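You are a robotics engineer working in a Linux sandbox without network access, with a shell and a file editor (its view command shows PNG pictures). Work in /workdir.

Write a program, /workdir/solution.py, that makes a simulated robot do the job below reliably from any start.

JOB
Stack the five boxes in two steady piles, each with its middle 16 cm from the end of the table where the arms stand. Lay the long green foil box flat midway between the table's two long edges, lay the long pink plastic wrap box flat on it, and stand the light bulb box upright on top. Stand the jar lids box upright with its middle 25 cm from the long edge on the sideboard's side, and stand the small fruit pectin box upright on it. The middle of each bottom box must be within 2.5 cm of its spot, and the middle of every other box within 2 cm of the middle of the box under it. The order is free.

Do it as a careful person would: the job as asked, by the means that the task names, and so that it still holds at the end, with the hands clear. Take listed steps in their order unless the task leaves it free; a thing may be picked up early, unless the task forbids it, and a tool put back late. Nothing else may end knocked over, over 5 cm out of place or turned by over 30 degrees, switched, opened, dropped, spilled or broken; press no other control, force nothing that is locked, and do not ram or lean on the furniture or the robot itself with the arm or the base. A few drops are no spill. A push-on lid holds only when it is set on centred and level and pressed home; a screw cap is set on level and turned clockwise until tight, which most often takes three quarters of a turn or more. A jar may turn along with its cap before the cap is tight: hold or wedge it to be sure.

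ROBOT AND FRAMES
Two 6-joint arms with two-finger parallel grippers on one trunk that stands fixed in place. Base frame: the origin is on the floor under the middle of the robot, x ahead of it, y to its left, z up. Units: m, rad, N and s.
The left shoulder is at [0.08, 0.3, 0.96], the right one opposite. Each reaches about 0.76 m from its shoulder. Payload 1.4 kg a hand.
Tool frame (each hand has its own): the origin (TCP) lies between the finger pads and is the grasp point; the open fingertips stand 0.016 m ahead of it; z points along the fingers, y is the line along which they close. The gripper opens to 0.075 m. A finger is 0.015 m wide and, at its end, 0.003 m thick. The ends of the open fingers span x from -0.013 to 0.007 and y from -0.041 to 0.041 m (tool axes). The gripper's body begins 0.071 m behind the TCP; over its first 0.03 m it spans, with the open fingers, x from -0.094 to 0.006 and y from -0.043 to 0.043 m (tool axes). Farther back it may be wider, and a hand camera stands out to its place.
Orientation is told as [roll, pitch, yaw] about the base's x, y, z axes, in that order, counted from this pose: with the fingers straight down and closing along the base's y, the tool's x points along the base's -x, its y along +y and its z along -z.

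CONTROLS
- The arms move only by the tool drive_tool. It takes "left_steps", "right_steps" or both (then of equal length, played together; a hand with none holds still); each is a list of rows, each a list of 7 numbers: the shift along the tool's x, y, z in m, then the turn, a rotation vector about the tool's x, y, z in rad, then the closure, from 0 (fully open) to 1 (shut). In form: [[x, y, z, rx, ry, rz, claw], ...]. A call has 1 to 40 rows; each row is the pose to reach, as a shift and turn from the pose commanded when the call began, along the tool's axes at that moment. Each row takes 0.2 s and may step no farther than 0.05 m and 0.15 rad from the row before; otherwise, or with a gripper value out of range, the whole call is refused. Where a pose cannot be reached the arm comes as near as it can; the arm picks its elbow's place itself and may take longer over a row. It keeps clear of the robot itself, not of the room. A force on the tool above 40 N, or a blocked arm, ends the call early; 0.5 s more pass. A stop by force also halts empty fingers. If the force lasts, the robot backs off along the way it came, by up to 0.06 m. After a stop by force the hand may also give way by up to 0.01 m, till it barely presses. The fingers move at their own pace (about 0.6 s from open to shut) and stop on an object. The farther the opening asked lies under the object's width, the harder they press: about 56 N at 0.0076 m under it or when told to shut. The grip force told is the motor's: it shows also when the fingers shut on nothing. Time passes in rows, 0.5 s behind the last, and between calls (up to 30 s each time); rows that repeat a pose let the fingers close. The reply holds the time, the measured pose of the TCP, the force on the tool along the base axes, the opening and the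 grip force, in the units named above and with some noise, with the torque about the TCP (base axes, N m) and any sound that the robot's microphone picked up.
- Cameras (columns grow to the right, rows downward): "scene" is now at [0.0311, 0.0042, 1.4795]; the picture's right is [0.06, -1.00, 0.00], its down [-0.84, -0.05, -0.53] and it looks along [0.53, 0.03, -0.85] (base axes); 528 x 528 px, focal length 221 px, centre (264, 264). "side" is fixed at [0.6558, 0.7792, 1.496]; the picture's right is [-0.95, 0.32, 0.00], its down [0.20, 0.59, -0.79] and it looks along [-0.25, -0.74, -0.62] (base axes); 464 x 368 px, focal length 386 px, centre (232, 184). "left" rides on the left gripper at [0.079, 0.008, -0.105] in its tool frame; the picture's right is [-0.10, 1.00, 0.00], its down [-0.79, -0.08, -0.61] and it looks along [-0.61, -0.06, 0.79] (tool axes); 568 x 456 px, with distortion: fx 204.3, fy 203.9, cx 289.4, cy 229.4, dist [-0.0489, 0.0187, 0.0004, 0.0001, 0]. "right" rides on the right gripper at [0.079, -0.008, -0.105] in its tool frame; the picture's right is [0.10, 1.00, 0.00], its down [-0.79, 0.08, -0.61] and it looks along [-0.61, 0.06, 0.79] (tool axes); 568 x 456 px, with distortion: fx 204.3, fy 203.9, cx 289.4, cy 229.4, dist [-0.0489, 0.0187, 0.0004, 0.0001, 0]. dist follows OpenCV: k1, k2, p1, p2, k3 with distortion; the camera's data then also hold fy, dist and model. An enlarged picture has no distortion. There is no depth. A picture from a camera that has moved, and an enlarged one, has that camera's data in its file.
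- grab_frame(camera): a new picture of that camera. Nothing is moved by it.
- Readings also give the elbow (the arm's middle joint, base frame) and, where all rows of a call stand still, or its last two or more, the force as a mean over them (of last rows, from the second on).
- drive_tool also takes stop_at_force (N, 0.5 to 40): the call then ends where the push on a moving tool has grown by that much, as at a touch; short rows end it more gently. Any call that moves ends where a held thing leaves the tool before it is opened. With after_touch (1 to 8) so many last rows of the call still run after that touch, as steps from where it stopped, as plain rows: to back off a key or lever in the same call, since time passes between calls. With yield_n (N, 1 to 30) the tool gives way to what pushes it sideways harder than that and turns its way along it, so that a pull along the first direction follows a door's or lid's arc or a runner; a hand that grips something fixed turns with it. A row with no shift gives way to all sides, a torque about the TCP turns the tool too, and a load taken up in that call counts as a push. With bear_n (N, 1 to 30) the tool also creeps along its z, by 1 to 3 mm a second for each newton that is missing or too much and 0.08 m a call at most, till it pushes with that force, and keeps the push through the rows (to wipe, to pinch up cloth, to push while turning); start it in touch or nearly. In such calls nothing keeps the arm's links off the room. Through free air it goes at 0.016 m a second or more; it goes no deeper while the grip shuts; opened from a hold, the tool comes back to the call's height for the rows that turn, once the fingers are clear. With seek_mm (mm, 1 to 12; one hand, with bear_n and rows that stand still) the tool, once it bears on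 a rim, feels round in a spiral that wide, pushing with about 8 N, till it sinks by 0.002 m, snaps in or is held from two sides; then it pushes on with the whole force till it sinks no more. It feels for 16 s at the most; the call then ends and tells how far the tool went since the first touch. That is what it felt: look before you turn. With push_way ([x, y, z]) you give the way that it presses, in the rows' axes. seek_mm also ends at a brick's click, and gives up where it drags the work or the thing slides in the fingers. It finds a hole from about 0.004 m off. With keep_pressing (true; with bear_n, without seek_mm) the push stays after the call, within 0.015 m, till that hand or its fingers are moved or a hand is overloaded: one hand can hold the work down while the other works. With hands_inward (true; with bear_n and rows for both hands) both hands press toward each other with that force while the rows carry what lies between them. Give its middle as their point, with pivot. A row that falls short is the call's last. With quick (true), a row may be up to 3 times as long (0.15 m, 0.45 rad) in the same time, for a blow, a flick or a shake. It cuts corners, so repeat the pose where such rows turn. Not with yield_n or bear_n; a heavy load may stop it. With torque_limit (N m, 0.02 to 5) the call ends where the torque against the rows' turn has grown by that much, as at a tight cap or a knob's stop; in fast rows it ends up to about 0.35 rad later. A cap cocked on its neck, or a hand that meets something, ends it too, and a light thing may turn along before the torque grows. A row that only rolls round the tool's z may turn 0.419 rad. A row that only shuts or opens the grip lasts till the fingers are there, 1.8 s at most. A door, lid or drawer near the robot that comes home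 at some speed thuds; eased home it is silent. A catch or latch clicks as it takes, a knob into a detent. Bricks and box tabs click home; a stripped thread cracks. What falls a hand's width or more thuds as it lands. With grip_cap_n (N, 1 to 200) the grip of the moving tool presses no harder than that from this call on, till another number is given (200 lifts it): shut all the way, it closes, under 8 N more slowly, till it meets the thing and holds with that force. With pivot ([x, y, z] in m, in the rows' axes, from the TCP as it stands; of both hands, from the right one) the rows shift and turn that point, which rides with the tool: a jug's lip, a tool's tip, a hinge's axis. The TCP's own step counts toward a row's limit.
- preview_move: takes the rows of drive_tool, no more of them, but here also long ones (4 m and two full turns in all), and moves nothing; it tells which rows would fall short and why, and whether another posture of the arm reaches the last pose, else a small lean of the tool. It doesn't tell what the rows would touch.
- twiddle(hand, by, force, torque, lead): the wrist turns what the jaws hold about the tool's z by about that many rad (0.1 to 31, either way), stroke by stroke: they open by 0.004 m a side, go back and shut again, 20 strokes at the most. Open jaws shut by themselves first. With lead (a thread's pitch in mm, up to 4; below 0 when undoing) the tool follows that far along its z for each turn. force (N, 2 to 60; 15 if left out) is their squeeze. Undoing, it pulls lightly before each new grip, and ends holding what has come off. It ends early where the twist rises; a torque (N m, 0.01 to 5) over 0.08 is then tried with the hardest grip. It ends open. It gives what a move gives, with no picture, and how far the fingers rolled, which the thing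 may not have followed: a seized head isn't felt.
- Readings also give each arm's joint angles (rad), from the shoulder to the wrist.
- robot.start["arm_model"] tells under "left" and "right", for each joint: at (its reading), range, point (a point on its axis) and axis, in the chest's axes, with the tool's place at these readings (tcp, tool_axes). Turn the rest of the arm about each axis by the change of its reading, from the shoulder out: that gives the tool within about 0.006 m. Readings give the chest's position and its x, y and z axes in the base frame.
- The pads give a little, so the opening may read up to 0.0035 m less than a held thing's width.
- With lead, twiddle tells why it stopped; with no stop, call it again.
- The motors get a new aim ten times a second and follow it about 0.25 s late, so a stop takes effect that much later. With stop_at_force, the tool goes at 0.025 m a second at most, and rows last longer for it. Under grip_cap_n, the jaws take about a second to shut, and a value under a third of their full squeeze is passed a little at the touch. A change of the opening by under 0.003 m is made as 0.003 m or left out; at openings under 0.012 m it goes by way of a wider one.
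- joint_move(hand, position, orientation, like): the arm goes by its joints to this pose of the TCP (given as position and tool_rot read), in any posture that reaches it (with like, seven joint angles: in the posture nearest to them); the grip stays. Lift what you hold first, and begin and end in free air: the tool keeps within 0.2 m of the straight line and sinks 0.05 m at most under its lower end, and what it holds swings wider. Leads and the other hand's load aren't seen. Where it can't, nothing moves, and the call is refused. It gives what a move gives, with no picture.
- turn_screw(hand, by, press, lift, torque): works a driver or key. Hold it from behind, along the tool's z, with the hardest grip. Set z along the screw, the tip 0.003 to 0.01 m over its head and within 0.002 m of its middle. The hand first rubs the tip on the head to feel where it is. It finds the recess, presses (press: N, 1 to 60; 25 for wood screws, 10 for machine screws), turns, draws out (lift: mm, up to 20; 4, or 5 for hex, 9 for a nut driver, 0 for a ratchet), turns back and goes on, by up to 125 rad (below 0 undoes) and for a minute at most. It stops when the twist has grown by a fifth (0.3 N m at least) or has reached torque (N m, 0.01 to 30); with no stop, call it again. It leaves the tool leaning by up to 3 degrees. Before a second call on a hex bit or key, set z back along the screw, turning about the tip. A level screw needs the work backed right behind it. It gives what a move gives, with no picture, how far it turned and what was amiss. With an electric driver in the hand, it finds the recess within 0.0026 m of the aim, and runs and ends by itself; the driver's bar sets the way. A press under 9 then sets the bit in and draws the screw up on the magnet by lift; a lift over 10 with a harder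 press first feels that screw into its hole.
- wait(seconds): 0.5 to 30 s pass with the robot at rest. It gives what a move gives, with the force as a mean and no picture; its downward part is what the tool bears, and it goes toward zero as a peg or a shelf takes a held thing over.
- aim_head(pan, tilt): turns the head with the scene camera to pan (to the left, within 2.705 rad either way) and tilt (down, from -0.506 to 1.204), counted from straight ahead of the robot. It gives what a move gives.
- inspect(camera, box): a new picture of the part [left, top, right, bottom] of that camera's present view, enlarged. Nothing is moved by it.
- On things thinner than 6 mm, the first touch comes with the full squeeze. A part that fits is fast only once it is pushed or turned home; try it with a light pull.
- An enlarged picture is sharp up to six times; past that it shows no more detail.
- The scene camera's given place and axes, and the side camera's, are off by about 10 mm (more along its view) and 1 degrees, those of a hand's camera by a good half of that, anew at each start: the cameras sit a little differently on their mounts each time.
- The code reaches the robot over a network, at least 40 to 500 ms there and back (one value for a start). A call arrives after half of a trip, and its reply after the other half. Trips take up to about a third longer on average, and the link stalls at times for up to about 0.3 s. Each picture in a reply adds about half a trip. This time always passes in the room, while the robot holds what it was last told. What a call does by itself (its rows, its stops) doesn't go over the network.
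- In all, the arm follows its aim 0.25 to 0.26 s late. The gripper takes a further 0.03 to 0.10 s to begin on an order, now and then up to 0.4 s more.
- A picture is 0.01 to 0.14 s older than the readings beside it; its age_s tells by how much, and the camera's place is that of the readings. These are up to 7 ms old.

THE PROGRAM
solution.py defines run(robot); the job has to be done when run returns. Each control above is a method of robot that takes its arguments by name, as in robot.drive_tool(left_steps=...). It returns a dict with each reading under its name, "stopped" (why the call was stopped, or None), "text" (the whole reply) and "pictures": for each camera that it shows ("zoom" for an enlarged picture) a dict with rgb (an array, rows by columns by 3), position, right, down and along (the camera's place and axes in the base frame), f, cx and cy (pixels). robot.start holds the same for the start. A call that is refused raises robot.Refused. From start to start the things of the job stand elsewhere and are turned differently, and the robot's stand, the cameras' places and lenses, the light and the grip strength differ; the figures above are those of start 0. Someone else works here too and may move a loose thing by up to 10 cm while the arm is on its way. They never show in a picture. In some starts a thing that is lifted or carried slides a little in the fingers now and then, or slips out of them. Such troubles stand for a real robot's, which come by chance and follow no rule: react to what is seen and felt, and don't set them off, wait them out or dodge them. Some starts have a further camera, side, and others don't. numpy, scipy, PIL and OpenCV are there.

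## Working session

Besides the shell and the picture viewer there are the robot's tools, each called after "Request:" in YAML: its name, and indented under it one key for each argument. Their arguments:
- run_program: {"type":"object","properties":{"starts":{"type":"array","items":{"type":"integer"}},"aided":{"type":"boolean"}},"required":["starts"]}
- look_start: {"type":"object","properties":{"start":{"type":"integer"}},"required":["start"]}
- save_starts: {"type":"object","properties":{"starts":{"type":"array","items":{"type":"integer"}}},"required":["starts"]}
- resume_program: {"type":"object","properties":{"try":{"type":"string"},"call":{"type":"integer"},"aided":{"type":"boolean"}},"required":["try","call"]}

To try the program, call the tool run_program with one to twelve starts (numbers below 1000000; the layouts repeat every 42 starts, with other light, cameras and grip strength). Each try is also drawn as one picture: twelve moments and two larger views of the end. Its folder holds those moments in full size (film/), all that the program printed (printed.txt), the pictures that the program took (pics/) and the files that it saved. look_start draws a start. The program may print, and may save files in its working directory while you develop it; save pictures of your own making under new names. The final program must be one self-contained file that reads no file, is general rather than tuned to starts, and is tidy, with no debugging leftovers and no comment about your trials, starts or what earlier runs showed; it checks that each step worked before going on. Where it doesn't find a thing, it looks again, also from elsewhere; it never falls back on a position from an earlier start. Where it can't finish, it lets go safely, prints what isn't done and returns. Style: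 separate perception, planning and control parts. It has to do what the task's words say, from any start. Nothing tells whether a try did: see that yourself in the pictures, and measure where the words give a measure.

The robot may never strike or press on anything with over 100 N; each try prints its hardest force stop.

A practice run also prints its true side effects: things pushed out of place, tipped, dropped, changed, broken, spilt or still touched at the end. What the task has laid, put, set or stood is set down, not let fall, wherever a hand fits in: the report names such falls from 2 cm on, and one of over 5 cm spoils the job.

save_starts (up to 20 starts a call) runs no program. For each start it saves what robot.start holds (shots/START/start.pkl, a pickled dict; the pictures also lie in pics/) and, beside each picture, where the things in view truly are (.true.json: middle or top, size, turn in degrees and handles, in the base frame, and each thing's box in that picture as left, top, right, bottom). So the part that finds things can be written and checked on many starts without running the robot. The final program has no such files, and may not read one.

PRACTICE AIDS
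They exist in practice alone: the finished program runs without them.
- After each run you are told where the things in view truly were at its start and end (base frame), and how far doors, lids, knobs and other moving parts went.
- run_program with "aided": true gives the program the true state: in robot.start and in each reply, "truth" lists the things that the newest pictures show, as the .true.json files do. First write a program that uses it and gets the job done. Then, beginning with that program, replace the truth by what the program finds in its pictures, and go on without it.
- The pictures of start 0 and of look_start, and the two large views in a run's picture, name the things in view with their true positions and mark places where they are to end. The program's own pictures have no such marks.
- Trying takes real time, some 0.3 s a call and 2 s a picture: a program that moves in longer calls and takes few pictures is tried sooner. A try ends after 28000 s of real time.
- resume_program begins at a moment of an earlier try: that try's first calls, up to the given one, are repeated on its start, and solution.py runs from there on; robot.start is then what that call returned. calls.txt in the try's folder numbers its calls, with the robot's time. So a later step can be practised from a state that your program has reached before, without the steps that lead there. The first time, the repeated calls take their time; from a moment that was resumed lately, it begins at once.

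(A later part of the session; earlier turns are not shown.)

```bash
cd /workdir; cat src/c_belief.py src/d_eyes.py
```

```text
def spread_of(T, level, height, tilt, yaw):
    """Covariance of a thing's twist, from standard deviations along the room's axes."""
    R = block_diag(axes(T), axes(T))
    return R.T @ np.diag([level, level, height, tilt, tilt, yaw]) ** 2 @ R


def resting_spread(T, level, yaw):
    return spread_of(T, level, 0.0015, 0.015, yaw)


def sliding_spread(T, slide, swing, give=0.0):
    """Covariance of the twist of a thing that has this pose in a hand and may move in its grip."""
    J = unscrew(inv(T) @ screw(1e-6 * np.eye(6)) @ T).T / 1e-6
    return J @ np.diag([slide, give, slide, 15 * give, swing, 15 * give]) ** 2 @ J.T


class Belief:
    """Where things and hands truly are: one Kalman filter over cameras, arms, table and boxes.

    Its frame is the one in which the table stands level at its height and the scene camera
    has the ground position and heading that it is said to have.
    """

    SCENE_SD = (0, 0, 0.015, 0.02, 0.02, 0)
    ARM_SD = {
        'offsets': (0.03, 0.03, 0.03, 0.06, 0.06, 0.06),
        'sag': (0, 0.003, 0.004, 0.02, 0.02, 0),
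        'base': (0.02,) * 6,
        'rest': (0.0012,) * 3 + (0.004,) * 3,
        'mount': (0.006,) * 3 + (0.008,) * 3,
    }

    def __init__(self, start):
        chest = pose(orthonormal(np.array(start['chest axes']).T), start['chest position'])
        self.arms = {side: Kinematics(start['arm_model'][side], chest) for side in SIDES}
        sds = {'scene': self.SCENE_SD} | {name: (0,) * 6 for name in SIZES}
        sds |= {(side, part): sd for side in SIDES for part, sd in self.ARM_SD.items()}
        self.slot = {key: slice(6 * i, 6 * i + 6) for i, key in enumerate(sds)}
        self.P = np.diag(np.concatenate(list(sds.values())) ** 2)
        self.x = np.zeros(len(self.P))
        self.head, self.mount, self.joints, self.opening = None, {}, {}, {}
        self.anchor, self.holder = {}, {}
        self.read(start)

    def read(self, reply):
        for side in SIDES:
            self.read_tool(side, tool_pose(reply[side + '_position'], reply[side + '_tool_rot']))
            self.opening[side] = reply[side + '_gripper_width']

    def read_tool(self, side, T):
        """Take a tool pose as read; what the arm model leaves unexplained fades as the arm moves."""
        q = self.arms[side].inverse(T)[0]
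        kept, i = np.exp(-norm(q - self.joints.get(side, q)) / 0.6), self.slot[side, 'rest']
        self.x[i] *= kept
        self.P[i] *= kept
        self.P[:, i] *= kept
        self.P[i, i] += (1 - kept ** 2) * np.diag(self.ARM_SD['rest']) ** 2
        self.joints[side] = q

    def torques(self, side, q):
        held = self.held_by(side)
        return self.arms[side].torques(q, *((MASS[held], place(self.anchor[held])) if held else ()))

    def _bend(self, side, q, x):
        return x[..., self.slot[side, 'offsets']] + x[..., self.slot[side, 'sag']] * self.torques(side, q)

    def _base(self, side, x):
        return pivoted(self.arms[side].base, x[..., self.slot[side, 'base']])

    def hand(self, side, x=None, q=None):
        """The true tool pose, now or at other joint readings."""
        x, q = self.x if x is None else x, self.joints[side] if q is None else q
        return (self._base(side, x) @ self.arms[side].forward(q + self._bend(side, q, x))
                @ screw(x[..., self.slot[side, 'rest']]))

    def joints_for(self, side, T):
        """The joint readings at which the tool truly has these poses, and the length of arm to spare."""
        arm = self.arms[side]
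        q, spare = arm.inverse(inv(self._base(side, self.x)) @ T @ screw(-self.x[self.slot[side, 'rest']]))
        q = q - self._bend(side, q - self.x[self.slot[side, 'offsets']], self.x)
        return q, np.minimum(spare, arm.spare(q))

    def camera(self, camera, x=None):
        x = self.x if x is None else x
        if camera == 'scene':
            return pivoted(place(self.head), x[..., self.slot['scene']]) @ self.head
        mount = self.mount[camera]
        return self.hand(camera, x) @ pivoted(place(mount), x[..., self.slot[camera, 'mount']]) @ mount

    def thing(self, name, x=None):
        x = self.x if x is None else x
        if name in SIDES:
            return self.hand(name, x)
        T = self.anchor[name] @ screw(x[..., self.slot[name]])
        return self.hand(self.holder[name], x) @ T if name in self.holder else T

    def things(self):
        return {name: self.thing(name) for name in self.anchor}

    def boxes(self):
        return [name for name in BOXES if name in self.anchor]

    def missing(self):
        return [name for name in BOXES if name not in self.anchor]

    def put(self, name, T, cov, holder=None):
        """Start anew with a thing, at a pose in the room or in a hand."""
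        self.forget(name)
        self.anchor[name], self.P[self.slot[name], self.slot[name]] = T, cov
        if holder:
            self.holder[name] = holder

    def attach(self, name, side):
        """The fingers have closed on a box, which may or may not have lined up with their pads."""
        T = inv(self.hand(side)) @ self.thing(name)
        across = T[:3, np.abs(T[1, :3]).argmax()]
        lining_up = np.cross(across, (0, np.sign(across[1]), 0))
        T = pose(rot(lining_up / 2)) @ T
        T[1, 3] = 0
        self.put(name, T, sliding_spread(T, 0.003, 0.04, 0.0015 + 0.04 * norm(lining_up)), side)

    def detach(self, name, floor):
        T = levelled(name, self.thing(name), floor)
        self.put(name, T, resting_spread(T, 0.004, 0.04))

    def held_by(self, side):
        return next((name for name, holder in self.holder.items() if holder == side), None)

    def in_hand(self, name):
        return self.anchor[name] @ screw(self.x[self.slot[name]])

    def forget(self, name):
        i = self.slot[name]
        self.x[i], self.P[i], self.P[:, i] = 0, 0, 0
        self.anchor.pop(name, None)
        self.holder.pop(name, None)

    def loosen(self, name, cov):
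        self.P[self.slot[name], self.slot[name]] += cov

    def _misfit(self, camera, poses, x):
        """Twists from the given poses to the believed ones, seen from a camera, and their slopes."""
        states = x + np.vstack([0 * x, 1e-6 * np.eye(len(x))])
        into_camera = inv(self.camera(camera, states))
        twists = np.hstack([unscrew(inv(T) @ into_camera @ self.thing(name, states)) for name, T in poses.items()])
        return twists[0], (twists[1:] - twists[0]).T / 1e-6

    def expect(self, camera, names):
        """Poses in a camera's frame, and the joint covariance of their twists."""
        poses = {name: inv(self.camera(camera)) @ self.thing(name) for name in names}
        J = self._misfit(camera, poses, self.x)[1]
        return poses, J @ self.P @ J.T

    def fuse(self, camera, sightings):
        """Take in what a picture says. A box that disagrees with all else has been moved."""
        poses = {name: s.pose for name, s in sightings.items()}
        noise, x = block_diag(*(s.cov for s in sightings.values())), self.x
        for round_ in range(3):
            misfit, J = self._misfit(camera, poses, x)
            misfit = misfit + J @ (self.x - x)
            weight = np.linalg.inv(J @ self.P @ J.T + noise)
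            if round_ == 1:
                name, surprise = self._odd_one(poses, misfit, weight)
                if surprise > 30 and name in BOXES:
                    self.loosen(name, spread_of(self.thing(name), 0.01, 0.003, 0.03, 0.08))
                    weight = np.linalg.inv(J @ self.P @ J.T + noise)
            gain = self.P @ J.T @ weight
            x = self.x - gain @ misfit
        rest = np.eye(len(x)) - gain @ J
        self.x, self.P = x, rest @ self.P @ rest.T + gain @ noise @ gain.T

    @staticmethod
    def _odd_one(names, misfit, weight):
        pulls = (weight @ misfit).reshape(-1, 6)
        surprises = {name: pull @ np.linalg.solve(weight[6 * k:6 * k + 6, 6 * k:6 * k + 6], pull)
                     for k, (name, pull) in enumerate(zip(names, pulls))}
        return max(surprises.items(), key=lambda item: item[1])

    def robot_parts(self, side):
        """Convex parts of the gripper and the arm, each as centres and radii of balls."""
        hand, (points, directions, _) = self.hand(side), self.arms[side].chain(self.joints[side])
        parts = [(apply(hand, balls[:, :3]), balls[:, 3]) for balls in gripper_parts(self.opening[side])]
        knee = points[2] + 0.06 * unit(np.cross(points[3] - points[2], directions[2]))
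        links = (points[1], points[2]), (points[2], knee, points[3]), (points[3], points[4])
        return parts + [(apply(self._base(side, self.x), np.array(link)), np.full(len(link), 0.055)) for link in links]


def best_distinct(poses, scores, count, apart):
    """The best-scored poses, leaving out those close to a better one."""
    chosen = []
    for i in np.argsort(-scores)[:400]:
        if len(chosen) < count and all(norm(unscrew(inv(T) @ poses[i]) * [1, 1, 1, 0.05, 0.05, 0.05]) > apart
                                       for T in chosen):
            chosen.append(poses[i])
    return chosen


def skeleton(name):
    """Points along a box's edges and its middle line."""
    ticks = [np.linspace(-h, h, int(np.ceil(h / 0.0126)) + 1) for h in HALF[name]]
    points = np.stack(grid(*ticks), axis=1)
    return np.vstack([points[(np.abs(points) > HALF[name] - 1e-9).sum(axis=1) >= 2], np.outer(ticks[0], (1, 0, 0))])


SKELETON = {name: skeleton(name) for name in BOXES}


def corners(name, T, margin):
    return apply(T, np.stack(grid(*[(-h, h) for h in HALF[name] + margin]), axis=1))


def gap_between(name, T, other, U):
    """Distance between two boxes, below zero where they overlap."""
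    return np.minimum(box_distance(apply(T, SKELETON[name]), U, HALF[other]).min(axis=-1),
                      box_distance(apply(inv(T) @ U, SKELETON[other]), np.eye(4), HALF[name]).min(axis=-1))


RACK = np.stack(grid((0.004,), (-0.03, 0.03), (-0.07, -0.085)), axis=1)      # what drives the fingers
HEAD_POSES = ((0.15, 0.95), (0.0, 0.85), (0.3, 1.05), (0.1, 0.75))


class Eyes:
    """Takes pictures and keeps the belief in step with them."""

    def __init__(self, robot, belief):
        self.robot, self.belief, self.rng = robot, belief, np.random.default_rng(0)
        self.gains = {camera: white_balance(camera, robot.start['pictures'][camera]) for camera in ('scene', *SIDES)}
        self.whole = {}     # each camera's latest whole picture

    # ---- pictures

    def _view(self, camera, picture):
        """A view in which the robot's own parts do not count."""
        belief, view = self.belief, View(picture, self.gains[camera])
        view.camera = camera
        if camera == 'scene':
            belief.head = camera_pose(picture)
            parts, extra = belief.robot_parts('left') + belief.robot_parts('right'), 0.006
        else:
            belief.read_tool(camera, camera_pose(picture) @ inv(belief.mount[camera]))
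            rack = apply(belief.hand(camera), RACK), np.full(len(RACK), 0.004)
            parts, extra = belief.robot_parts(camera)[:3] + [rack], 0.0015
        into_camera = inv(belief.camera(camera))
        for centres, radii in parts:
            view.cover(apply(into_camera, centres), radii + extra)
        return view

    def snapshot(self, camera):
        self.whole[camera] = self._view(camera, self.robot.grab_frame(camera=camera)['pictures'][camera])
        return self.whole[camera]

    def close_up(self, points, camera='scene'):
        """An enlarged part of a camera's picture that holds these points."""
        pixels = self.whole[camera].pixels(apply(inv(self.belief.camera(camera)), points))
        size = self.whole[camera].valid.shape[::-1]
        half = np.clip(np.ptp(pixels, axis=0).max() / 2 + 10, min(size) / 12, min(size) / 2)
        middle = np.clip((pixels.min(axis=0) + pixels.max(axis=0)) / 2, half, size - half)
        box = [int(v) for v in (*(middle - half), *(middle + half))]
        return self._view(camera, self.robot.inspect(camera=camera, box=box)['pictures']['zoom'])

    def close_up_of(self, *names, margin=0.02):
        return self.close_up(np.vstack([corners(name, self.belief.thing(name), margin) for name in names]))

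    def overview(self, right=-0.52, left=0.52):
        """The near part of the table, or a strip of it."""
        x, y, z = grid((-0.03 - HALF['table'][0], 0.6 - HALF['table'][0]), (right, left), (0, 0.12))
        return self.close_up(apply(self.belief.thing('table'), np.stack([x, y, z], axis=1)))

    # ---- following what is known

    def observe(self, view, with_table=False, tries=1):
        """Fit all known things to a view, fuse those that fit, and return every sighting."""
        names = [name for name in self.belief.anchor if with_table or name != 'table']
        if not names:
            return {}
        poses, spread = self.belief.expect(view.camera, names)
        spread = spread + np.diag(([0.001] * 3 + [0.01] * 3) * len(names)) ** 2
        sightings = max((track(view, poses, spread, self.rng) for _ in range(tries)),
                        key=lambda fit: sum(s.seen * s.share for s in fit.values()))
        good = {name: s for name, s in sightings.items() if s.good}
        if len(good) >= (1 if tries == 1 else 2):
            self.belief.fuse(view.camera, good)
            return sightings
        return sightings if tries == 1 else {}

    def calibrate_mount(self, side):
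        """Find a hand camera's true place from the open fingers in its picture."""
        belief = self.belief
        picture = self.robot.inspect(camera=side, box=[170, 130, 410, 322])['pictures']['zoom']
        belief.mount.setdefault(side, inv(belief.arms[side].forward(belief.joints[side])) @ camera_pose(picture))
        poses, spread = belief.expect(side, [side])
        view = View(picture, self.gains[side])
        sighting = max((track(view, {'fingers': poses[side]}, spread, self.rng)['fingers'] for _ in range(3)),
                       key=lambda s: s.share)
        if sighting.share > 0.7:
            belief.fuse(side, {side: sighting})
        return sighting.share > 0.7

    # ---- finding what is not

    def find_table(self, view):
        """Find the table's near end against the floor, then slide it along until the long edges fit too."""
        belief, into_camera = self.belief, inv(self.belief.camera('scene'))
        end, y, yaw = grid(np.arange(0.15, 0.65, 0.01), np.arange(-0.4, 0.41, 0.04), np.radians(np.arange(-15, 16)))
        ends = pose(turn(2, yaw), np.stack([end, y, 0 * y + TABLE_HEIGHT], axis=1))
        strip = np.stack(grid((0.0, 0.02, 0.05, 0.09), np.linspace(-0.46, 0.46, 24), (0.0,)), axis=1)
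        wood = view.blurred(WOOD, 1.0)
        beyond, before = (view.lookup(wood, view.pixels(apply(into_camera @ ends, points))).mean(axis=1)
                          for points in (strip, -strip - [0.02, 0, 0]))
        rough = ends[(beyond - before).argmax()] @ pose(p=HALF['table'] * [1, 0, -1])
        fits = []
        for slide in np.arange(-0.21, 0.22, 0.03):
            T = rough @ pose(p=(0, slide, 0))
            belief.put('table', T, spread_of(T, 0.02, 0.003, 1e-4, 0.02))
            fits.append((track(view, *belief.expect('scene', ['table']), self.rng)['table'], T))
        sighting, T = max(fits, key=lambda fit: fit[0].share)
        belief.forget('table')
        if sighting.share > 0.45:
            belief.put('table', T, spread_of(T, 0.05, 0.003, 1e-4, 0.05))
            belief.fuse('scene', {'table': sighting})
        return 'table' in belief.anchor

    def _guesses(self, view, name, fallen, near):
        """Poses in which a box might rest, on the table or on another box, where its paint shows."""
        things = self.belief.things()
        x, y = grid(np.arange(-0.03, 0.62, 0.008) - HALF['table'][0], np.arange(-0.48, 0.481, 0.008))
        spots = apply(things['table'], np.stack([x, y, 0 * x], axis=1))
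        spots[:, 2] = TABLE_HEIGHT
        if near is not None:
            spots = spots[norm(spots[:, :2] - near[:2]) < 0.15]
        for other in sorted(set(things) - {name, 'table'}, key=lambda n: top_of(n, things[n])):
            if other not in self.belief.holder:
                above = np.column_stack([spots[:, :2], np.full(len(spots), place(things[other])[2])])
                spots[box_distance(above, things[other], HALF[other]) < 0, 2] = top_of(other, things[other])
        faces = [(0, 0.0, 180)] if not fallen else [(1, np.pi / 2, 360), (0, np.pi / 2, 360), (0, np.pi, 180)]
        into_camera, paint, guesses = inv(self.belief.camera(view.camera)), view.blurred(PAINT[name], 3), []
        for axis, angle, span in faces:
            lying = pose(turn(axis, angle))
            height = resting_frame(name, lying)[1][2]
            tops = apply(into_camera, spots + 2 * height * UP)
            pixels = view.pixels(tops)
            shown = (view.lookup(paint, pixels) > 0.25) | (view.lookup(view.valid, pixels) == 0) & (near is not None)
            yaws = np.radians(np.arange(0, span, 6 if HALF[name][0] > 0.1 else 12))
            guesses.append((pose(turn(2, yaws)[:, None], spots[shown] + height * UP) @ lying).reshape(-1, 4, 4))
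        return np.concatenate(guesses)

    def _fit(self, view, name, T):
        """The sighting of a box that may rest at about this pose, and its pose by that sighting."""
        camera, spread = self.belief.camera(view.camera), spread_of(T, 0.007, 0.003, 0.02, 0.08)
        others = {other: inv(camera) @ U for other, U in self.belief.things().items()}
        sighting = track(view, {name: inv(camera) @ T}, spread, self.rng, others)[name]
        return sighting, levelled(name, camera @ sighting.fitted, bottom_of(name, T))

    def _candidates(self, view, name, fallen, near):
        guesses = self._guesses(view, name, fallen, near)
        if not len(guesses):
            return []
        scores = contrast(view, name, inv(self.belief.camera(view.camera)) @ guesses)
        fits = [self._fit(view, name, T) for T in best_distinct(guesses, scores, 8, 0.02)]
        return [(sighting.share, name, T) for sighting, T in fits if sighting.good and sighting.seen > 100]

    def find(self, view, names, fallen=False, near=None):
        """Search a view for these boxes, trying the best fits first in a close-up. Returns those found."""
        belief, found, tried = self.belief, set(), []
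        candidates = [c for name in names for c in self._candidates(view, name, fallen, near)]
        for _, name, T in sorted(candidates, key=lambda candidate: -candidate[0]):
            taken = [(n, belief.thing(n)) for n in belief.boxes() if n in found or n not in names]
            if (name in found or any(gap_between(name, T, n, U) < -0.008 for n, U in taken)
                    or any(n == name and distance(T, U) < 0.008 for n, U in tried)):
                continue
            tried.append((name, T))
            sighting, T = self._fit(self.close_up(corners(name, T, 0.02), view.camera), name, T)
            if sighting.sure:
                belief.put(name, T, resting_spread(T, 0.02, 0.15))
                belief.fuse(view.camera, {name: sighting})
                found.add(name)
        return found

    def search_view(self, view):
        """Search a view for all boxes whose places are not known, standing or fallen."""
        for fallen in (False, True, False):
            self.find(view, self.belief.missing(), fallen)

    # ---- looking round

    def locate_table(self):
        """Find the table and confirm it in an enlarged picture, turning the head if need be."""
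        for pan, tilt in HEAD_POSES:
            self.belief.read(self.robot.aim_head(pan=pan, tilt=tilt))
            view = self.snapshot('scene')
            if self.find_table(view):
                self.observe(view, with_table=True)
                if self.observe(self.overview(), with_table=True)['table'].good:
                    return True
        return False

    def survey(self, closely=()):
        """With the arms out of the way, confirm each box where it is thought to be or find it anew."""
        belief = self.belief
        for name in belief.boxes():
            belief.loosen(name, spread_of(belief.thing(name), 0.002, 0.0005, 0.005, 0.02))
        overview = self.overview()
        confirmed = self._confirmed(overview, with_table=True) - set(closely)
        for name in belief.boxes():
            if name not in confirmed:
                confirmed |= self._confirmed(self.close_up_of(name))
        layout = Layout(belief.things())
        for name in belief.boxes():
            if name not in confirmed and not confirmed & set(layout.resting_on(name)):
                belief.forget(name)
        self.search_view(overview)
        for middle in (0.0, 0.3, -0.3):
            if belief.missing():
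                self.search_view(self.overview(middle - 0.22, middle + 0.22))

    def _confirmed(self, view, with_table=False):
        return {name for name, s in self.observe(view, with_table).items() if s.good and s.seen > 150}

    def glance(self, side, around=()):
        """Look with a hand's camera, and with the head's around some boxes.

        Returns the boxes that were seen, and those that should have been but were not.
        """
        belief, held = self.belief, self.belief.held_by(side)
        views = [self.snapshot(side)] + ([self.close_up_of(*around, margin=0.08)] if around else [])
        seen, missed = set(), set()
        if held:
            belief.loosen(held, sliding_spread(belief.in_hand(held), 0.002, 0.03, 0.0005))
        for view in views:
            if held and held not in seen:
                self._follow_slide(view, held)
            sightings = self.observe(view)
            seen |= {name for name, s in sightings.items() if s.good}
            missed |= {name for name, s in sightings.items() if s.missed}
        for name in sorted(missed - seen - {held}) if around else ():
            for fallen in (False, True):
                if name not in seen:
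                    seen |= self.find(views[-1], [name], fallen, near=place(belief.thing(name)))
        return seen, missed - seen

    def _follow_slide(self, view, name):
        """If a held box does not fit well where it was, seek it as far as it may have slid and swung."""
        belief, side, held = self.belief, self.belief.holder[name], self.belief.in_hand(name)
        others, hand = belief.expect(view.camera, belief.boxes())[0], inv(belief.camera(view.camera)) @ belief.hand(side)
        spread = belief.expect(view.camera, [name])[1] + np.diag([0.001] * 3 + [0.01] * 3) ** 2
        as_it_was = track(view, {name: hand @ held}, spread, self.rng, others)[name]
        if as_it_was.share > 0.85:
            return
        down = unit(-belief.hand(side)[2, :3] * [1, 0, 1])
        fall, drift, swing = grid(np.arange(-0.008, 0.045, 0.004), np.arange(-0.012, 0.013, 0.004),
                                  np.radians(np.arange(-24, 25, 3)))
        guesses = pose(turn(1, swing), np.outer(fall, down) + np.outer(drift, np.cross(down, (0, 1, 0)))) @ held
        spread = spread + sliding_spread(held, 0.003, 0.04, 0.002)
        fits = [track(view, {name: hand @ T}, spread, self.rng, others)[name]
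                for T in [held, *best_distinct(guesses, contrast(view, name, hand @ guesses), 5, 0.006)]]
        best = max(fits, key=lambda s: s.share * (s.seen > 0.5 * as_it_was.seen))
        if best.good and best.share > max(0.7, as_it_was.share + 0.1):
            T = inv(hand) @ best.fitted
            belief.put(name, T, sliding_spread(T, 0.004, 0.05, 0.002), side)
```

```bash
cd /workdir; cat src/e_plan.py
```

```text
# ======================================================================================
# Planning
# ======================================================================================

LIFT = 0.025        # how high a box is carried over the table
CROSSING = 0.04     # and how high over other boxes, which leaves it room to slide in the fingers
PASSING = 0.035     # how far it keeps from them on its way
VIEW_BACK = 0.05    # how much farther back than need be a hand takes its first look

# Centres and half sizes of what is to be kept clear of: the robot's shelf in the base frame;
# the table, the chairs' backs and the tableware from the middle of the table's near end.
SHELF = ((0.03, 0.0, 0.84), (0.13, 0.42, 0.05))
FURNITURE = {
    'table': ((0.85, 0.0, -0.1), (0.85, 0.48, 0.1)),
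    'left chairs': ((0.85, 0.9, -0.2), (0.7, 0.14, 0.42)),
    'right chairs': ((0.85, -0.9, -0.2), (0.7, 0.14, 0.42)),
    'tableware': ((0.9, 0.0, 0.1), (0.28, 0.13, 0.13)),
}


@dataclass
class Move:
    """One box's way from where it is to a target pose."""
    name: str
    side: str
    grasp: np.ndarray       # the tool in the box's frame
    back: float             # how far behind that, along the fingers, they are clear of the box
    opening: float
    target: np.ndarray
    cost: float


def backed(T, distance):
    return T @ pose(p=-np.asarray(distance)[..., None] * UP)


def shortfall(value, wanted, least):
    """A cost that is nil from the wanted value up, one at the least value, and endless under it."""
    return np.where(value < least, np.inf, np.clip((wanted - value) / (wanted - least), 0, 1) ** 2)


def between(A, B, shares):
    """Poses on the straight way from A to B."""
    shares = np.asarray(shares)[..., None]
    return pose(rot(shares * rotvec(axes(B) @ axes(A).T)) @ axes(A), place(A) + shares * (place(B) - place(A)))


def way_lengths(T):
    """The way travelled along poses, a turn counting as the way of a point 0.2 m off."""
    steps = unscrew(inv(T[..., :-1, :, :]) @ T[..., 1:, :, :])
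    return np.insert(np.cumsum(norm(steps * [1, 1, 1, 0.2, 0.2, 0.2]), axis=-1), 0, 0, axis=-1)


def distance(A, B):
    return way_lengths(np.array([A, B]))[-1]


def carrying_height(name, target):
    return LIFT if bottom_of(name, target) < TABLE_HEIGHT + 0.012 else CROSSING


def rises(T, balls, obstacles):
    """By how much ways of tool poses must rise for balls in the tool's frame to pass all obstacles.

    Near its ends a way need not keep much farther from an obstacle than the end itself does.
    """
    centres, rise = apply(T, balls[:, :3]), np.zeros(T.shape[:-2])
    way = way_lengths(pose(axes(T), place(T) * [1, 1, 0]))
    for U, half in obstacles:
        first, last = (box_distance(centres[0, [0, -1]], U, half) - balls[:, 3]).min(axis=1)
        margin = np.minimum(PASSING, np.minimum(first + 0.3 * way, last + 0.3 * (way[:, -1:] - way)) - 0.001)
        near = box_distance(place(T) * [1, 1, 0] + place(U) * UP, U, half) < 0.3
        reach, points = balls[:, 3] + margin[near][:, None], centres[near]
        gap = np.maximum(box_distance(points * [1, 1, 0] + place(U) * UP, U, half), 0)
        height = U[2, 3] + np.abs(U[2, :3]) @ half + np.sqrt(np.maximum(reach ** 2 - gap ** 2, 0))
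        rise[near] = np.maximum(rise[near], ((height - points[..., 2]) * (gap < reach)).max(axis=1))
    return rise


class Layout:
    """Where the table and the boxes are, or would be, and what that means for the job."""

    def __init__(self, things):
        self.things = things
        self.boxes = {name: T for name, T in things.items() if name != 'table'}
        self.end = pose(axes(things['table']), place(things['table'] @ pose(p=-HALF['table'] * [1, 0, 0])))
        self.end[2, 3] = TABLE_HEIGHT

    def changed(self, name, T):
        return Layout(self.things | {name: T})

    def obstacles(self, without=None, sunk=0.0):
        return ([(pose(p=SHELF[0]), SHELF[1])]
                + [(self.end @ pose(p=centre - sunk * UP), half) for centre, half in FURNITURE.values()]
                + [(T, HALF[name]) for name, T in self.boxes.items() if name != without])

    def support_under(self, name, T):
        """What a box comes down on from this pose."""
        points = apply(T, SKELETON[name])
        below = [other for other, U in self.boxes.items() if other != name
                 and top_of(other, U) < bottom_of(name, T) + 0.015
                 and box_distance(points * [1, 1, 0] + place(U) * UP, U, HALF[other]).min() < 0]
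        return max(below, key=lambda other: top_of(other, self.boxes[other]), default='table')

    def floor_under(self, name, T):
        support = self.support_under(name, T)
        return top_of(support, self.things[support])

    def is_free(self, name, T):
        return all(gap_between(name, shifted(T, 0.012 * UP), other, U) > 0.004
                   for other, U in self.boxes.items() if other != name)

    def goal(self, name):
        """Where a box belongs: on its support as that stands, or else as that is to stand."""
        support = SUPPORT[name]
        if support == 'table':
            return self.end @ pose(p=(FROM_END, FROM_RIGHT_EDGE[name] - HALF['table'][1], HALF[name][2]))
        under = self.boxes[support] if self.is_placed(support) else self.goal(support)
        return levelled(name, under, top_of(support, under))

    def is_placed(self, name, tolerance=None):
        support = SUPPORT[name]
        if name not in self.boxes or support != 'table' and not self.is_placed(support):
            return False
        T = self.boxes[name]
        miss = place(T) - place(self.goal(name))
        tolerance = tolerance or (0.02 if support == 'table' else 0.015)
        return T[2, 2] > np.cos(0.12) and abs(miss[2]) < 0.012 and norm(miss[:2]) < tolerance

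    def unplaced(self):
        return [name for name in BOXES if not self.is_placed(name)]

    def resting_on(self, name):
        return [other for other, U in self.boxes.items() if other != name
                and bottom_of(other, U) > top_of(name, self.boxes[name]) - 0.015
                and gap_between(other, U, name, self.boxes[name]) < 0.01]

    def uppermost(self, name):
        above = self.resting_on(name)
        return self.uppermost(above[0]) if above else name

    def in_the_way(self, name):
        """Boxes that lie on this one, or on or close beside its goal."""
        goal = self.goal(name)
        return self.resting_on(name) + [
            other for other, U in self.boxes.items() if other != name and not self.is_placed(other)
            and gap_between(name, goal, other, U) < 0.022]


class Planner:
    def __init__(self, belief):
        self.belief, self.rng = belief, np.random.default_rng(0)
        self.variety = 0.0      # random cost on grasps, so that one that has failed is not chosen for ever

    def layout(self):
        return Layout(self.belief.things())

    # ---- what is possible

    def strain(self, side, T):
        """The cost of holding the tool at these poses; endless where the arm cannot."""
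        q, spare = self.belief.joints_for(side, T)
        return shortfall(spare, 0.02, 0.003) + shortfall(self.belief.arms[side].room(q), 0.15, 0.035)

    @staticmethod
    def clearance(T, balls, obstacles):
        centres = apply(T, balls[:, :3])
        return np.min([(box_distance(centres, U, half) - balls[:, 3]).min(axis=-1) for U, half in obstacles], axis=0)

    def body_clearance(self, side, T, obstacles):
        """The clearance of the gripper's body, its camera and the forearm."""
        arm = self.belief.arms[side]
        links, radii = link_balls(arm.chain(arm.inverse(T)[0])[0])
        forearm = np.min([box_distance(links[1], U, half).min(axis=-1) for U, half in obstacles], axis=0) - radii[0]
        return np.minimum(forearm, self.clearance(T, np.vstack(gripper_parts(0)[2:]), obstacles))

    def tightness(self, side, name, layout, tools, back):
        """The cost of passing between the grip and its back-off pose, and the best opening for it."""
        way = backed(tools[:, None], back[:, None] * [0, 0.3, 0.6, 1])
        own, others = [(layout.boxes[name], HALF[name])], layout.obstacles(without=name)
        cost = 3 * shortfall(self.body_clearance(side, way, own).min(axis=1), 0.018, 0.006)
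        cost += 3 * shortfall(self.body_clearance(side, way, others).min(axis=1), 0.025, 0.008)
        width = 2 * resting_frame(name, layout.boxes[name])[1][1]
        openings = sorted({min(FULL_OPENING, width + extra) for extra in (0.03, 0.02, 0.014, 0.01)}, reverse=True)
        costs = []
        for opening in openings:
            fingers = np.vstack(gripper_parts(opening)[:2])
            costs.append(3 * shortfall(self.clearance(way[:, :3], fingers, own).min(axis=1), 0.008, 0.002)
                         + 3 * shortfall(self.clearance(way[:, :3], fingers, others).min(axis=1), 0.012, -0.001))
        return cost + np.min(costs, axis=0), np.array(openings)[np.argmin(costs, axis=0)]

    # ---- grasps

    @staticmethod
    def grasps(name, T, askew):
        """Ways to take a box by its broad sides: tool poses in its frame, back-offs and costs."""
        frame, half = resting_frame(name, T)
        long = half[0] > 0.1
        offsets = np.array([0, 0.02, 0.035, 0.05, 0.08, 0.11] if long else [0, 0.012, 0.025, 0.04])
        offsets = offsets[offsets < half[0] - 0.017]
        depths = np.unique(np.minimum((0.038, 0.028, 0.018), 2 * half[2] - (0.03, 0.03, 0.037)))
        flip, tilt, offset, depth, lean, skew = grid(
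            (0, np.pi), np.radians(np.arange(-60, 61, 5)), np.union1d(-offsets, offsets), depths,
            np.radians((-12, -8, -4, 0, 4, 8, 12) if askew else (0,)),
            np.radians((-20, -10, 0, 10, 20) if askew else (0,)))
        grasp = pose(turn(2, flip) @ turn(1, tilt) @ TOOL_DOWN, np.stack([offset, 0 * offset, half[2] - depth], axis=1))
        middle = place(backed(grasp, (depth / np.cos(tilt) - 0.016) / 2))
        grasp = pivoted(middle, np.stack([0 * lean] * 3 + [lean, 0 * lean, skew], axis=1)) @ grasp
        cost = ((tilt / 0.7) ** 2 + (offset / (0.035 if long else 0.025)) ** 2 + 60 * (depths.max() - depth)
                + (lean / 0.1) ** 2 + (skew / 0.2) ** 2)
        return frame @ grasp, (depth + 0.034) / np.cos(tilt), cost

    def lifted(self, side, T):
        """Tool poses just above the given ones: straight up, or drawn in a little where the arm is short."""
        inward = unit((self.belief.arms[side].base - place(T)) * [1, 1, 0])
        straight = shifted(T, LIFT * UP)
        short = self.belief.joints_for(side, straight)[1] < 0.008
        return shifted(straight, 0.012 * inward * short[..., None])

    def _transfers(self, side, name, layout, targets, askew):
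        """The best move with one hand to each target."""
        T = layout.boxes[name]
        grasp, back, cost = self.grasps(name, T, askew)
        cost = cost + 2 * self.strain(side, T @ grasp) + self.variety * self.rng.random(len(cost))
        grasp, back, cost = (a[np.isfinite(cost)] for a in (grasp, back, cost))
        if not len(cost):
            return
        cost = cost + self.strain(side, backed(T @ grasp, back + 0.01)) + self.strain(side, self.lifted(side, T @ grasp))
        for target in targets:
            tools = target @ grasp
            turning = norm(rotvec(axes(target) @ axes(T).T))
            above = shifted(tools, carrying_height(name, target) * UP)
            total = (cost + 2 * self.strain(side, tools) + self.strain(side, above)
                     + self.strain(side, backed(tools, back)) + (0.1 * turning if turning < 2.6 else np.inf))
            order, best = np.argsort(total)[:min(np.isfinite(total).sum(), 600)], None
            for batch in np.array_split(order, len(order) // 40 + 1):
                if not len(batch) or best and total[batch[0]] >= best.cost - 0.3:
                    break
                taking, openings = self.tightness(side, name, layout, T @ grasp[batch], back[batch])
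                leaving, _ = self.tightness(side, name, layout.changed(name, target), tools[batch], back[batch])
                costs = total[batch] + taking + leaving
                k = costs.argmin()
                if costs[k] < (best.cost if best else np.inf):
                    i = batch[k]
                    best = Move(name, side, grasp[i], back[i], openings[k], target, costs[k])
            if best:
                yield best

    def _with_flight(self, move, layout):
        start = self.lifted(move.side, layout.boxes[move.name] @ move.grasp)
        goal = shifted(move.target @ move.grasp, carrying_height(move.name, move.target) * UP)
        return replace(move, cost=move.cost + self.flight(move.side, move.name, layout, inv(move.grasp), start, goal)[1])

    def transfer(self, name, layout, target, askew=True):
        """The best move that brings a box to a pose, or to that pose turned end for end; or None."""
        targets = [target, pose(turn(2, np.pi) @ axes(target), place(target))]
        best, least = None, np.inf
        for crooked in (False, True) if askew else (False,):
            moves = [move for side in SIDES for move in self._transfers(side, name, layout, targets, crooked)]
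            for move in sorted(moves, key=lambda move: move.cost):
                if move.cost < least - 0.5:
                    move = self._with_flight(move, layout)
                    if move.cost < least:
                        best, least = move, move.cost
            if least < 7:
                break
        return best

    # ---- the ends of a move, as things stand

    def hover(self, side, standoff):
        """The pose from which a hand takes its first look at a box."""
        options = backed(standoff, VIEW_BACK * np.array([1, 0.7, 0.4, 0.2]))
        clear = self.way_clearance(side, options, self.layout().obstacles())
        return options[np.argmin(self.strain(side, options) + shortfall(clear, 0.03, 0) + 0.3 * np.arange(4))]

    def can_enter(self, move):
        tool = self.belief.thing(move.name) @ move.grasp
        way = backed(tool, move.back * np.linspace(0, 1, 4))
        return self.way_clearance(move.side, way, self.layout().obstacles(without=move.name)).min() > -0.003

    def holding(self, side, target, height):
        """The tool pose that holds a box this high over a target, as level as the arm allows, or None."""
        name, tools = self.belief.held_by(side), target @ inv(self.belief.in_hand(self.belief.held_by(side)))
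        swing, inward = grid(np.radians(np.arange(-9, 10, 1.5)), (0, 0.004, 0.008))
        boxes = pivoted(place(target), np.outer(swing, np.append(np.zeros(3), tools[:3, 1]))) @ target
        shifts = (np.outer(inward, unit((self.belief.arms[side].base - place(tools)) * [1, 1, 0]))
                  + np.outer(lowest_point(name, target) - lowest_point(name, boxes), UP))
        down = shifted(boxes, shifts) @ inv(target) @ tools
        up = shifted(down, height * UP)
        clear = self.body_clearance(side, down, self.layout().obstacles(without=name))
        cost = (0.3 * (self.strain(side, up) + self.strain(side, down)) + shortfall(clear, 0.01, 0.002)
                + np.abs(swing) / 0.05 + inward / 0.004)
        return up[cost.argmin()] if np.isfinite(cost.min()) else None

    def release(self, side, name):
        """The opening with which to let go of a box, and how far the fingers then have to back off."""
        tool, layout = self.belief.hand(side), self.layout()
        depth = top_of(name, layout.boxes[name]) - tool[2, 3]
        back = (max(depth, 0) + 0.034) / max(-tool[2, 2], 0.5)
        return self.tightness(side, name, layout, tool[None], np.array([back]))[1][0], back

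    def way_back(self, side, distance):
        """The pose behind the present one, along the fingers as nearly as the arm can."""
        hand = self.belief.hand(side)
        middles = apply(inv(hand), np.array([place(T) for T in self.belief.things().values()]))
        off_centre = middles[norm(middles * [0.3, 1, 0.5]).argmin(), 1]
        goal = hand @ pose(p=(0, off_centre * (abs(off_centre) < 0.008), -distance))
        along, swing = grid(np.arange(-0.03, 0.031, 0.01), np.arange(-0.3, 0.31, 0.05))
        options = goal @ pose(turn(1, swing), along[:, None] * [1, 0, 0])
        sinking = np.maximum(goal[2, 3] - options[:, 2, 3], 0)
        return options[np.argmin(self.strain(side, options) + np.abs(swing) / 0.1 + np.abs(along) / 0.01 + sinking / 0.002)]

    # ---- the order of work

    def spots(self, name, layout):
        """Free poses on the table where a box could wait, the handiest first."""
        T, long = layout.boxes[name], HALF[name][0] > 0.1
        frame = resting_frame(name, T)[0]
        heading = (inv(layout.end) @ T @ frame)[:3, 0]
        x, y, yaw, upright = grid(np.arange(0.07 if not long else 0.11, 0.24 if long else 0.19, 0.02),
                                  np.arange(-0.4, 0.401, 0.02), (0, np.arctan2(heading[1], heading[0])), (1, 0))
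        lying = np.where(upright[:, None, None], np.eye(4), inv(frame))
        height = np.where(upright, HALF[name][2], resting_frame(name, T)[1][2])
        spots = layout.end @ pose(turn(2, yaw), np.stack([x, y, height], axis=1)) @ lying
        spots = spots[(upright == 1) | (T[2, 2] < 0.9)]
        around = [(other, U) for other, U in layout.boxes.items() if other != name]
        around += [(other, layout.goal(other)) for other in layout.unplaced()
                   if SUPPORT[other] == 'table' and other != name]
        gap = np.min([gap_between(name, spots, other, U) for other, U in around], axis=0)
        reach = np.min([norm(place(spots)[:, :2] - arm.base[:2]) for arm in self.belief.arms.values()], axis=0)
        cost = (4 * shortfall(gap, 0.06, 0.024) + 5 * norm(place(spots) - place(T))
                + 3 * norm(place(spots) - place(layout.goal(name))) + (np.maximum(np.abs(reach - 0.4), 0.04) / 0.08) ** 2
                + 1 - np.abs((inv(layout.end) @ spots)[:, 0, 0]) + 3 * (1 - spots[:, 2, 2]))
        return best_distinct(spots[np.isfinite(cost)], -cost[np.isfinite(cost)], 10, 0.035)

    def refuges(self, name, origin):
        """Where a held box can be set down at short notice."""
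        layout, T = self.layout(), self.belief.thing(name)
        below = levelled(name, T, TABLE_HEIGHT)
        on_table = (np.abs(place(inv(layout.things['table']) @ below)[:2]) < HALF['table'][:2] - 0.06).all()
        return [U for U in [below] * int(on_table) + [origin] + self.spots(name, layout) if layout.is_free(name, U)]

    def detour(self, mover, name, layout):
        """A move that sets one box aside, and its cost together with that of then placing the named box."""
        best = None, np.inf
        for rank, spot in enumerate(self.spots(mover, layout)):
            move = self.transfer(mover, layout, spot)
            if move:
                after = layout.changed(mover, move.target)
                free = Layout({n: T for n, T in after.things.items() if n not in after.in_the_way(name)})
                onward = self.transfer(name, free, after.goal(name), askew=False)
                cost = move.cost + (onward.cost if onward else 40) + 0.3 * rank
                best = min(best, (move, cost), key=lambda option: option[1])
                if best[1] < 9 + rank:
                    break
        return best

    def next_move(self, name):
        """The next step towards having a box in its place, or None."""
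        layout = self.layout()
        blockers = layout.in_the_way(name)
        if blockers:
            return self.detour(layout.uppermost(blockers[0]), name, layout)[0]
        direct = self.transfer(name, layout, layout.goal(name), askew=SUPPORT[name] == 'table')
        options = [(direct, direct.cost)] if direct else []
        movers = [name] + [other for other in layout.unplaced() if other != name and other in layout.boxes
                           and min(gap_between(name, T, other, layout.boxes[other])
                                   for T in (layout.boxes[name], layout.goal(name))) < 0.15]
        for mover in movers:
            if min((cost for _, cost in options), default=np.inf) > 10:
                move, cost = self.detour(layout.uppermost(mover), name, layout)
                options.append((move, 0.7 * cost + 1))
        return min(options, key=lambda option: option[1])[0]

    # ---- ways

    def line(self, side, goal):
        """Joint readings along the straight way to a true pose, or None."""
        start = self.belief.hand(side)
        steps = int(way_lengths(np.array([start, goal]))[-1] / 0.01) + 2
        q, spare = self.belief.joints_for(side, between(start, goal, np.linspace(0, 1, steps)[1:]))
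        reachable = spare[-1] > 0.0005 and self.belief.arms[side].room(q[-1]) > 0.01
        return np.vstack([self.belief.joints[side], q]) if reachable else None

    def way_clearance(self, side, T, obstacles):
        """The clearance of an arm with its fingers as they are."""
        fingers = np.vstack(gripper_parts(self.belief.opening[side])[:2])
        return np.minimum(self.clearance(T, fingers, obstacles), self.body_clearance(side, T, obstacles))

    def _joint_way(self, side, goal, boldness):
        """A way through joint space that rises after the start and before the goal."""
        arm, corners = self.belief.arms[side], [self.belief.joints[side], goal]
        detours = [end + boldness * self.rng.normal((0, -0.35, 0, 0, 0, 0), (0.15, 0.2, 0.3, 0.3, 0.1, 0.1))
                   for end in corners]
        corners[1:1] = [np.clip(q, arm.range[:, 0] + 0.2, arm.range[:, 1] - 0.08)
                        for q in detours if boldness and self.rng.random() < 0.7]
        legs = [np.linspace(a, b, int(norm(b - a) / 0.06) + 2)[1:] for a, b in zip(corners, corners[1:])]
        return np.vstack([corners[0], *legs])

    def route(self, side, goal, margin):
        """Joint readings along which an empty hand goes high and clear to a true pose, or None."""
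        obstacles, end = self.layout().obstacles(), self.belief.joints_for(side, goal)[0]
        best, best_cost, best_lack = None, np.inf, np.inf
        for attempt in range(400):
            q = self._joint_way(side, end, min(attempt / 20, self.rng.uniform(0.0, 1.3)))
            T = self.belief.hand(side, q=q)
            way, lowness = way_lengths(T), np.clip((0.95 - place(T)[1:, 2]) / 0.05, 0, 1)
            cost = way[-1] + 4 * norm(np.diff(place(T)[:, :2], axis=0)) @ lowness
            if cost < best_cost:
                clear = self.way_clearance(side, T, obstacles)
                wanted = np.minimum(margin, np.minimum(clear[0] + 0.2 * way, clear[-1] + 0.2 * (way[-1] - way)))
                lack = np.max(wanted - clear)
                if cost + 60 * lack < best_cost and (clear > wanted - 0.4 * np.abs(wanted) - 0.002).all():
                    best, best_cost, best_lack = q, cost + 60 * lack, lack
            if attempt >= 40 and best_lack < 0.002 + attempt * 3e-5:
                break
        return best

    def _flights(self, side, name, layout, in_hand, start, goal, shapes):
        """For each shape of a way over the table: the lowest tool poses that are clear, and their cost."""
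        s = np.linspace(0, 1, 31)
        bends = np.einsum('nk,mkj->mnj', np.sin(np.pi * np.outer(s, (1, 2, 3))), shapes[:, :6].reshape(-1, 3, 2))
        begin = np.clip(shapes[:, 6:7], 0, 0.6)
        turned = np.clip((s - begin) / (np.clip(shapes[:, 7:], begin + 0.4, 1) - begin), 0, 1)
        T = pose(axes(between(start, goal, turned)), place(between(start, goal, s)))
        T[..., :2, 3] += bends
        T[:, 1:-1, 2, 3] = low = min(start[2, 3], goal[2, 3])
        balls = np.vstack([*gripper_parts(2 * HALF[name].min()),
                           np.pad(apply(in_hand, SKELETON[name]), ((0, 0), (0, 1)))])
        heights = T[..., 2, 3] + rises(T, balls, layout.obstacles(without=name, sunk=PASSING - 0.8 * LIFT))
        T[:, 1:-1, 2, 3] = np.minimum(np.maximum.accumulate(heights, axis=1),
                                      np.maximum.accumulate(heights[:, ::-1], axis=1)[:, ::-1])[:, 1:-1]
        off_table = (np.abs(place(inv(layout.things['table']) @ T @ in_hand)) - HALF['table'])[..., :2].max(axis=-1)
        risk = np.clip((T[..., 2, 3] - low) / 0.06, 0, 1) + 2 * np.clip(1 + off_table / 0.05, 0, 1)
        q, spare = self.belief.joints_for(side, T[:, 1:-1])
        lack = np.maximum(0.003 - spare, 0) + 0.1 * np.maximum(0.03 - self.belief.arms[side].room(q), 0)
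        lack = lack.max(axis=1) + 0.1 * (np.abs(np.diff(q, axis=1)).max(axis=(1, 2)) > 0.7)
        steps = np.diff(way_lengths(T), axis=1)
        return T, np.sum(steps * (1 + 2 * (risk[:, 1:] + risk[:, :-1])), axis=1), lack

    def flight(self, side, name, layout, in_hand, start, goal):
        """Tool poses that carry a box low, round the others or else over them, or None; and their cost."""
        shapes, spread = np.array([[0.0] * 7 + [1.0]]), np.array([0.07, 0.07, 0.04, 0.04, 0.02, 0.02, 0.4, 0.4])
        direct = distance(start, goal) + 4 * abs(goal[2, 3] - start[2, 3])
        for round_ in range(5):
            T, cost, lack = self._flights(side, name, layout, in_hand, start, goal, shapes)
            best = np.argmin(cost + 200 * lack + 5 * (lack > 0))
            if not lack[best] and cost[best] < direct + 0.05 + 0.1 * round_:
                break
            shapes = np.vstack([shapes[best], self.rng.normal(shapes[best], 0.6 ** round_ * spread, (20, 8))])
        return (None, np.inf) if lack[best] else (T[best], cost[best])

    def carrying_route(self, side, goal):
        """Joint readings that bring a held box towards a tool pose, and whether they go all the way.

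        They end before a climb that is not close by, so that the box can be looked at while it is low.
        """
        belief, name = self.belief, self.belief.held_by(side)
        T = self.flight(side, name, self.layout(), belief.in_hand(name), belief.hand(side), goal)[0]
        if T is None:
            return None, True
        climb = np.argmax(T[:, 2, 3] > T[0, 2, 3] + 0.025)
        whole = way_lengths(T)[max(climb - 1, 0)] < 0.05
        T = T if whole else T[:climb]
        legs = [between(A, B, np.linspace(0, 1, int(distance(A, B) / 0.015) + 2)[1:]) for A, B in zip(T, T[1:])]
        return np.vstack([belief.joints[side], belief.joints_for(side, np.concatenate(legs))[0]]), whole

    def viewpoints(self, side, earlier):
        """High poses from which a hand's camera sees the boxes, those most unlike earlier ones first."""
        belief, layout, sign = self.belief, self.layout(), 1 if side == 'left' else -1
        draws = self.rng.uniform((0.25, 0.0, 0.97, -0.7, -0.9, -1.5), (0.6, 0.42, 1.06, 0.7, 0.1, 1.5), (1500, 6))
        T = tool_pose(draws[:, :3] * [1, sign, 1], draws[:, 3:])
        T = T[self.strain(side, T) < 0.1]
        T = T[self.way_clearance(side, T, layout.obstacles()) > 0.08]
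        X = apply(inv(T @ belief.mount[side]), np.array([place(U) for U in layout.boxes.values()]))
        shown = ((np.abs(X[..., 0]) < 1.05 * X[..., 2]) & (X[..., 1] < -0.1 * np.abs(X[..., 2]))
                 & (X[..., 1] > -0.85 * X[..., 2])).sum(axis=1)
        q = belief.joints_for(side, T)[0]
        unlike = np.min([norm((q - other) * [1, 1, 1, 1, 1.5, 0.5]) for other in earlier], axis=0) if earlier else 0
        return T[np.argsort(-np.minimum(shown, 3 if earlier else 5) - unlike)[:5]]
```

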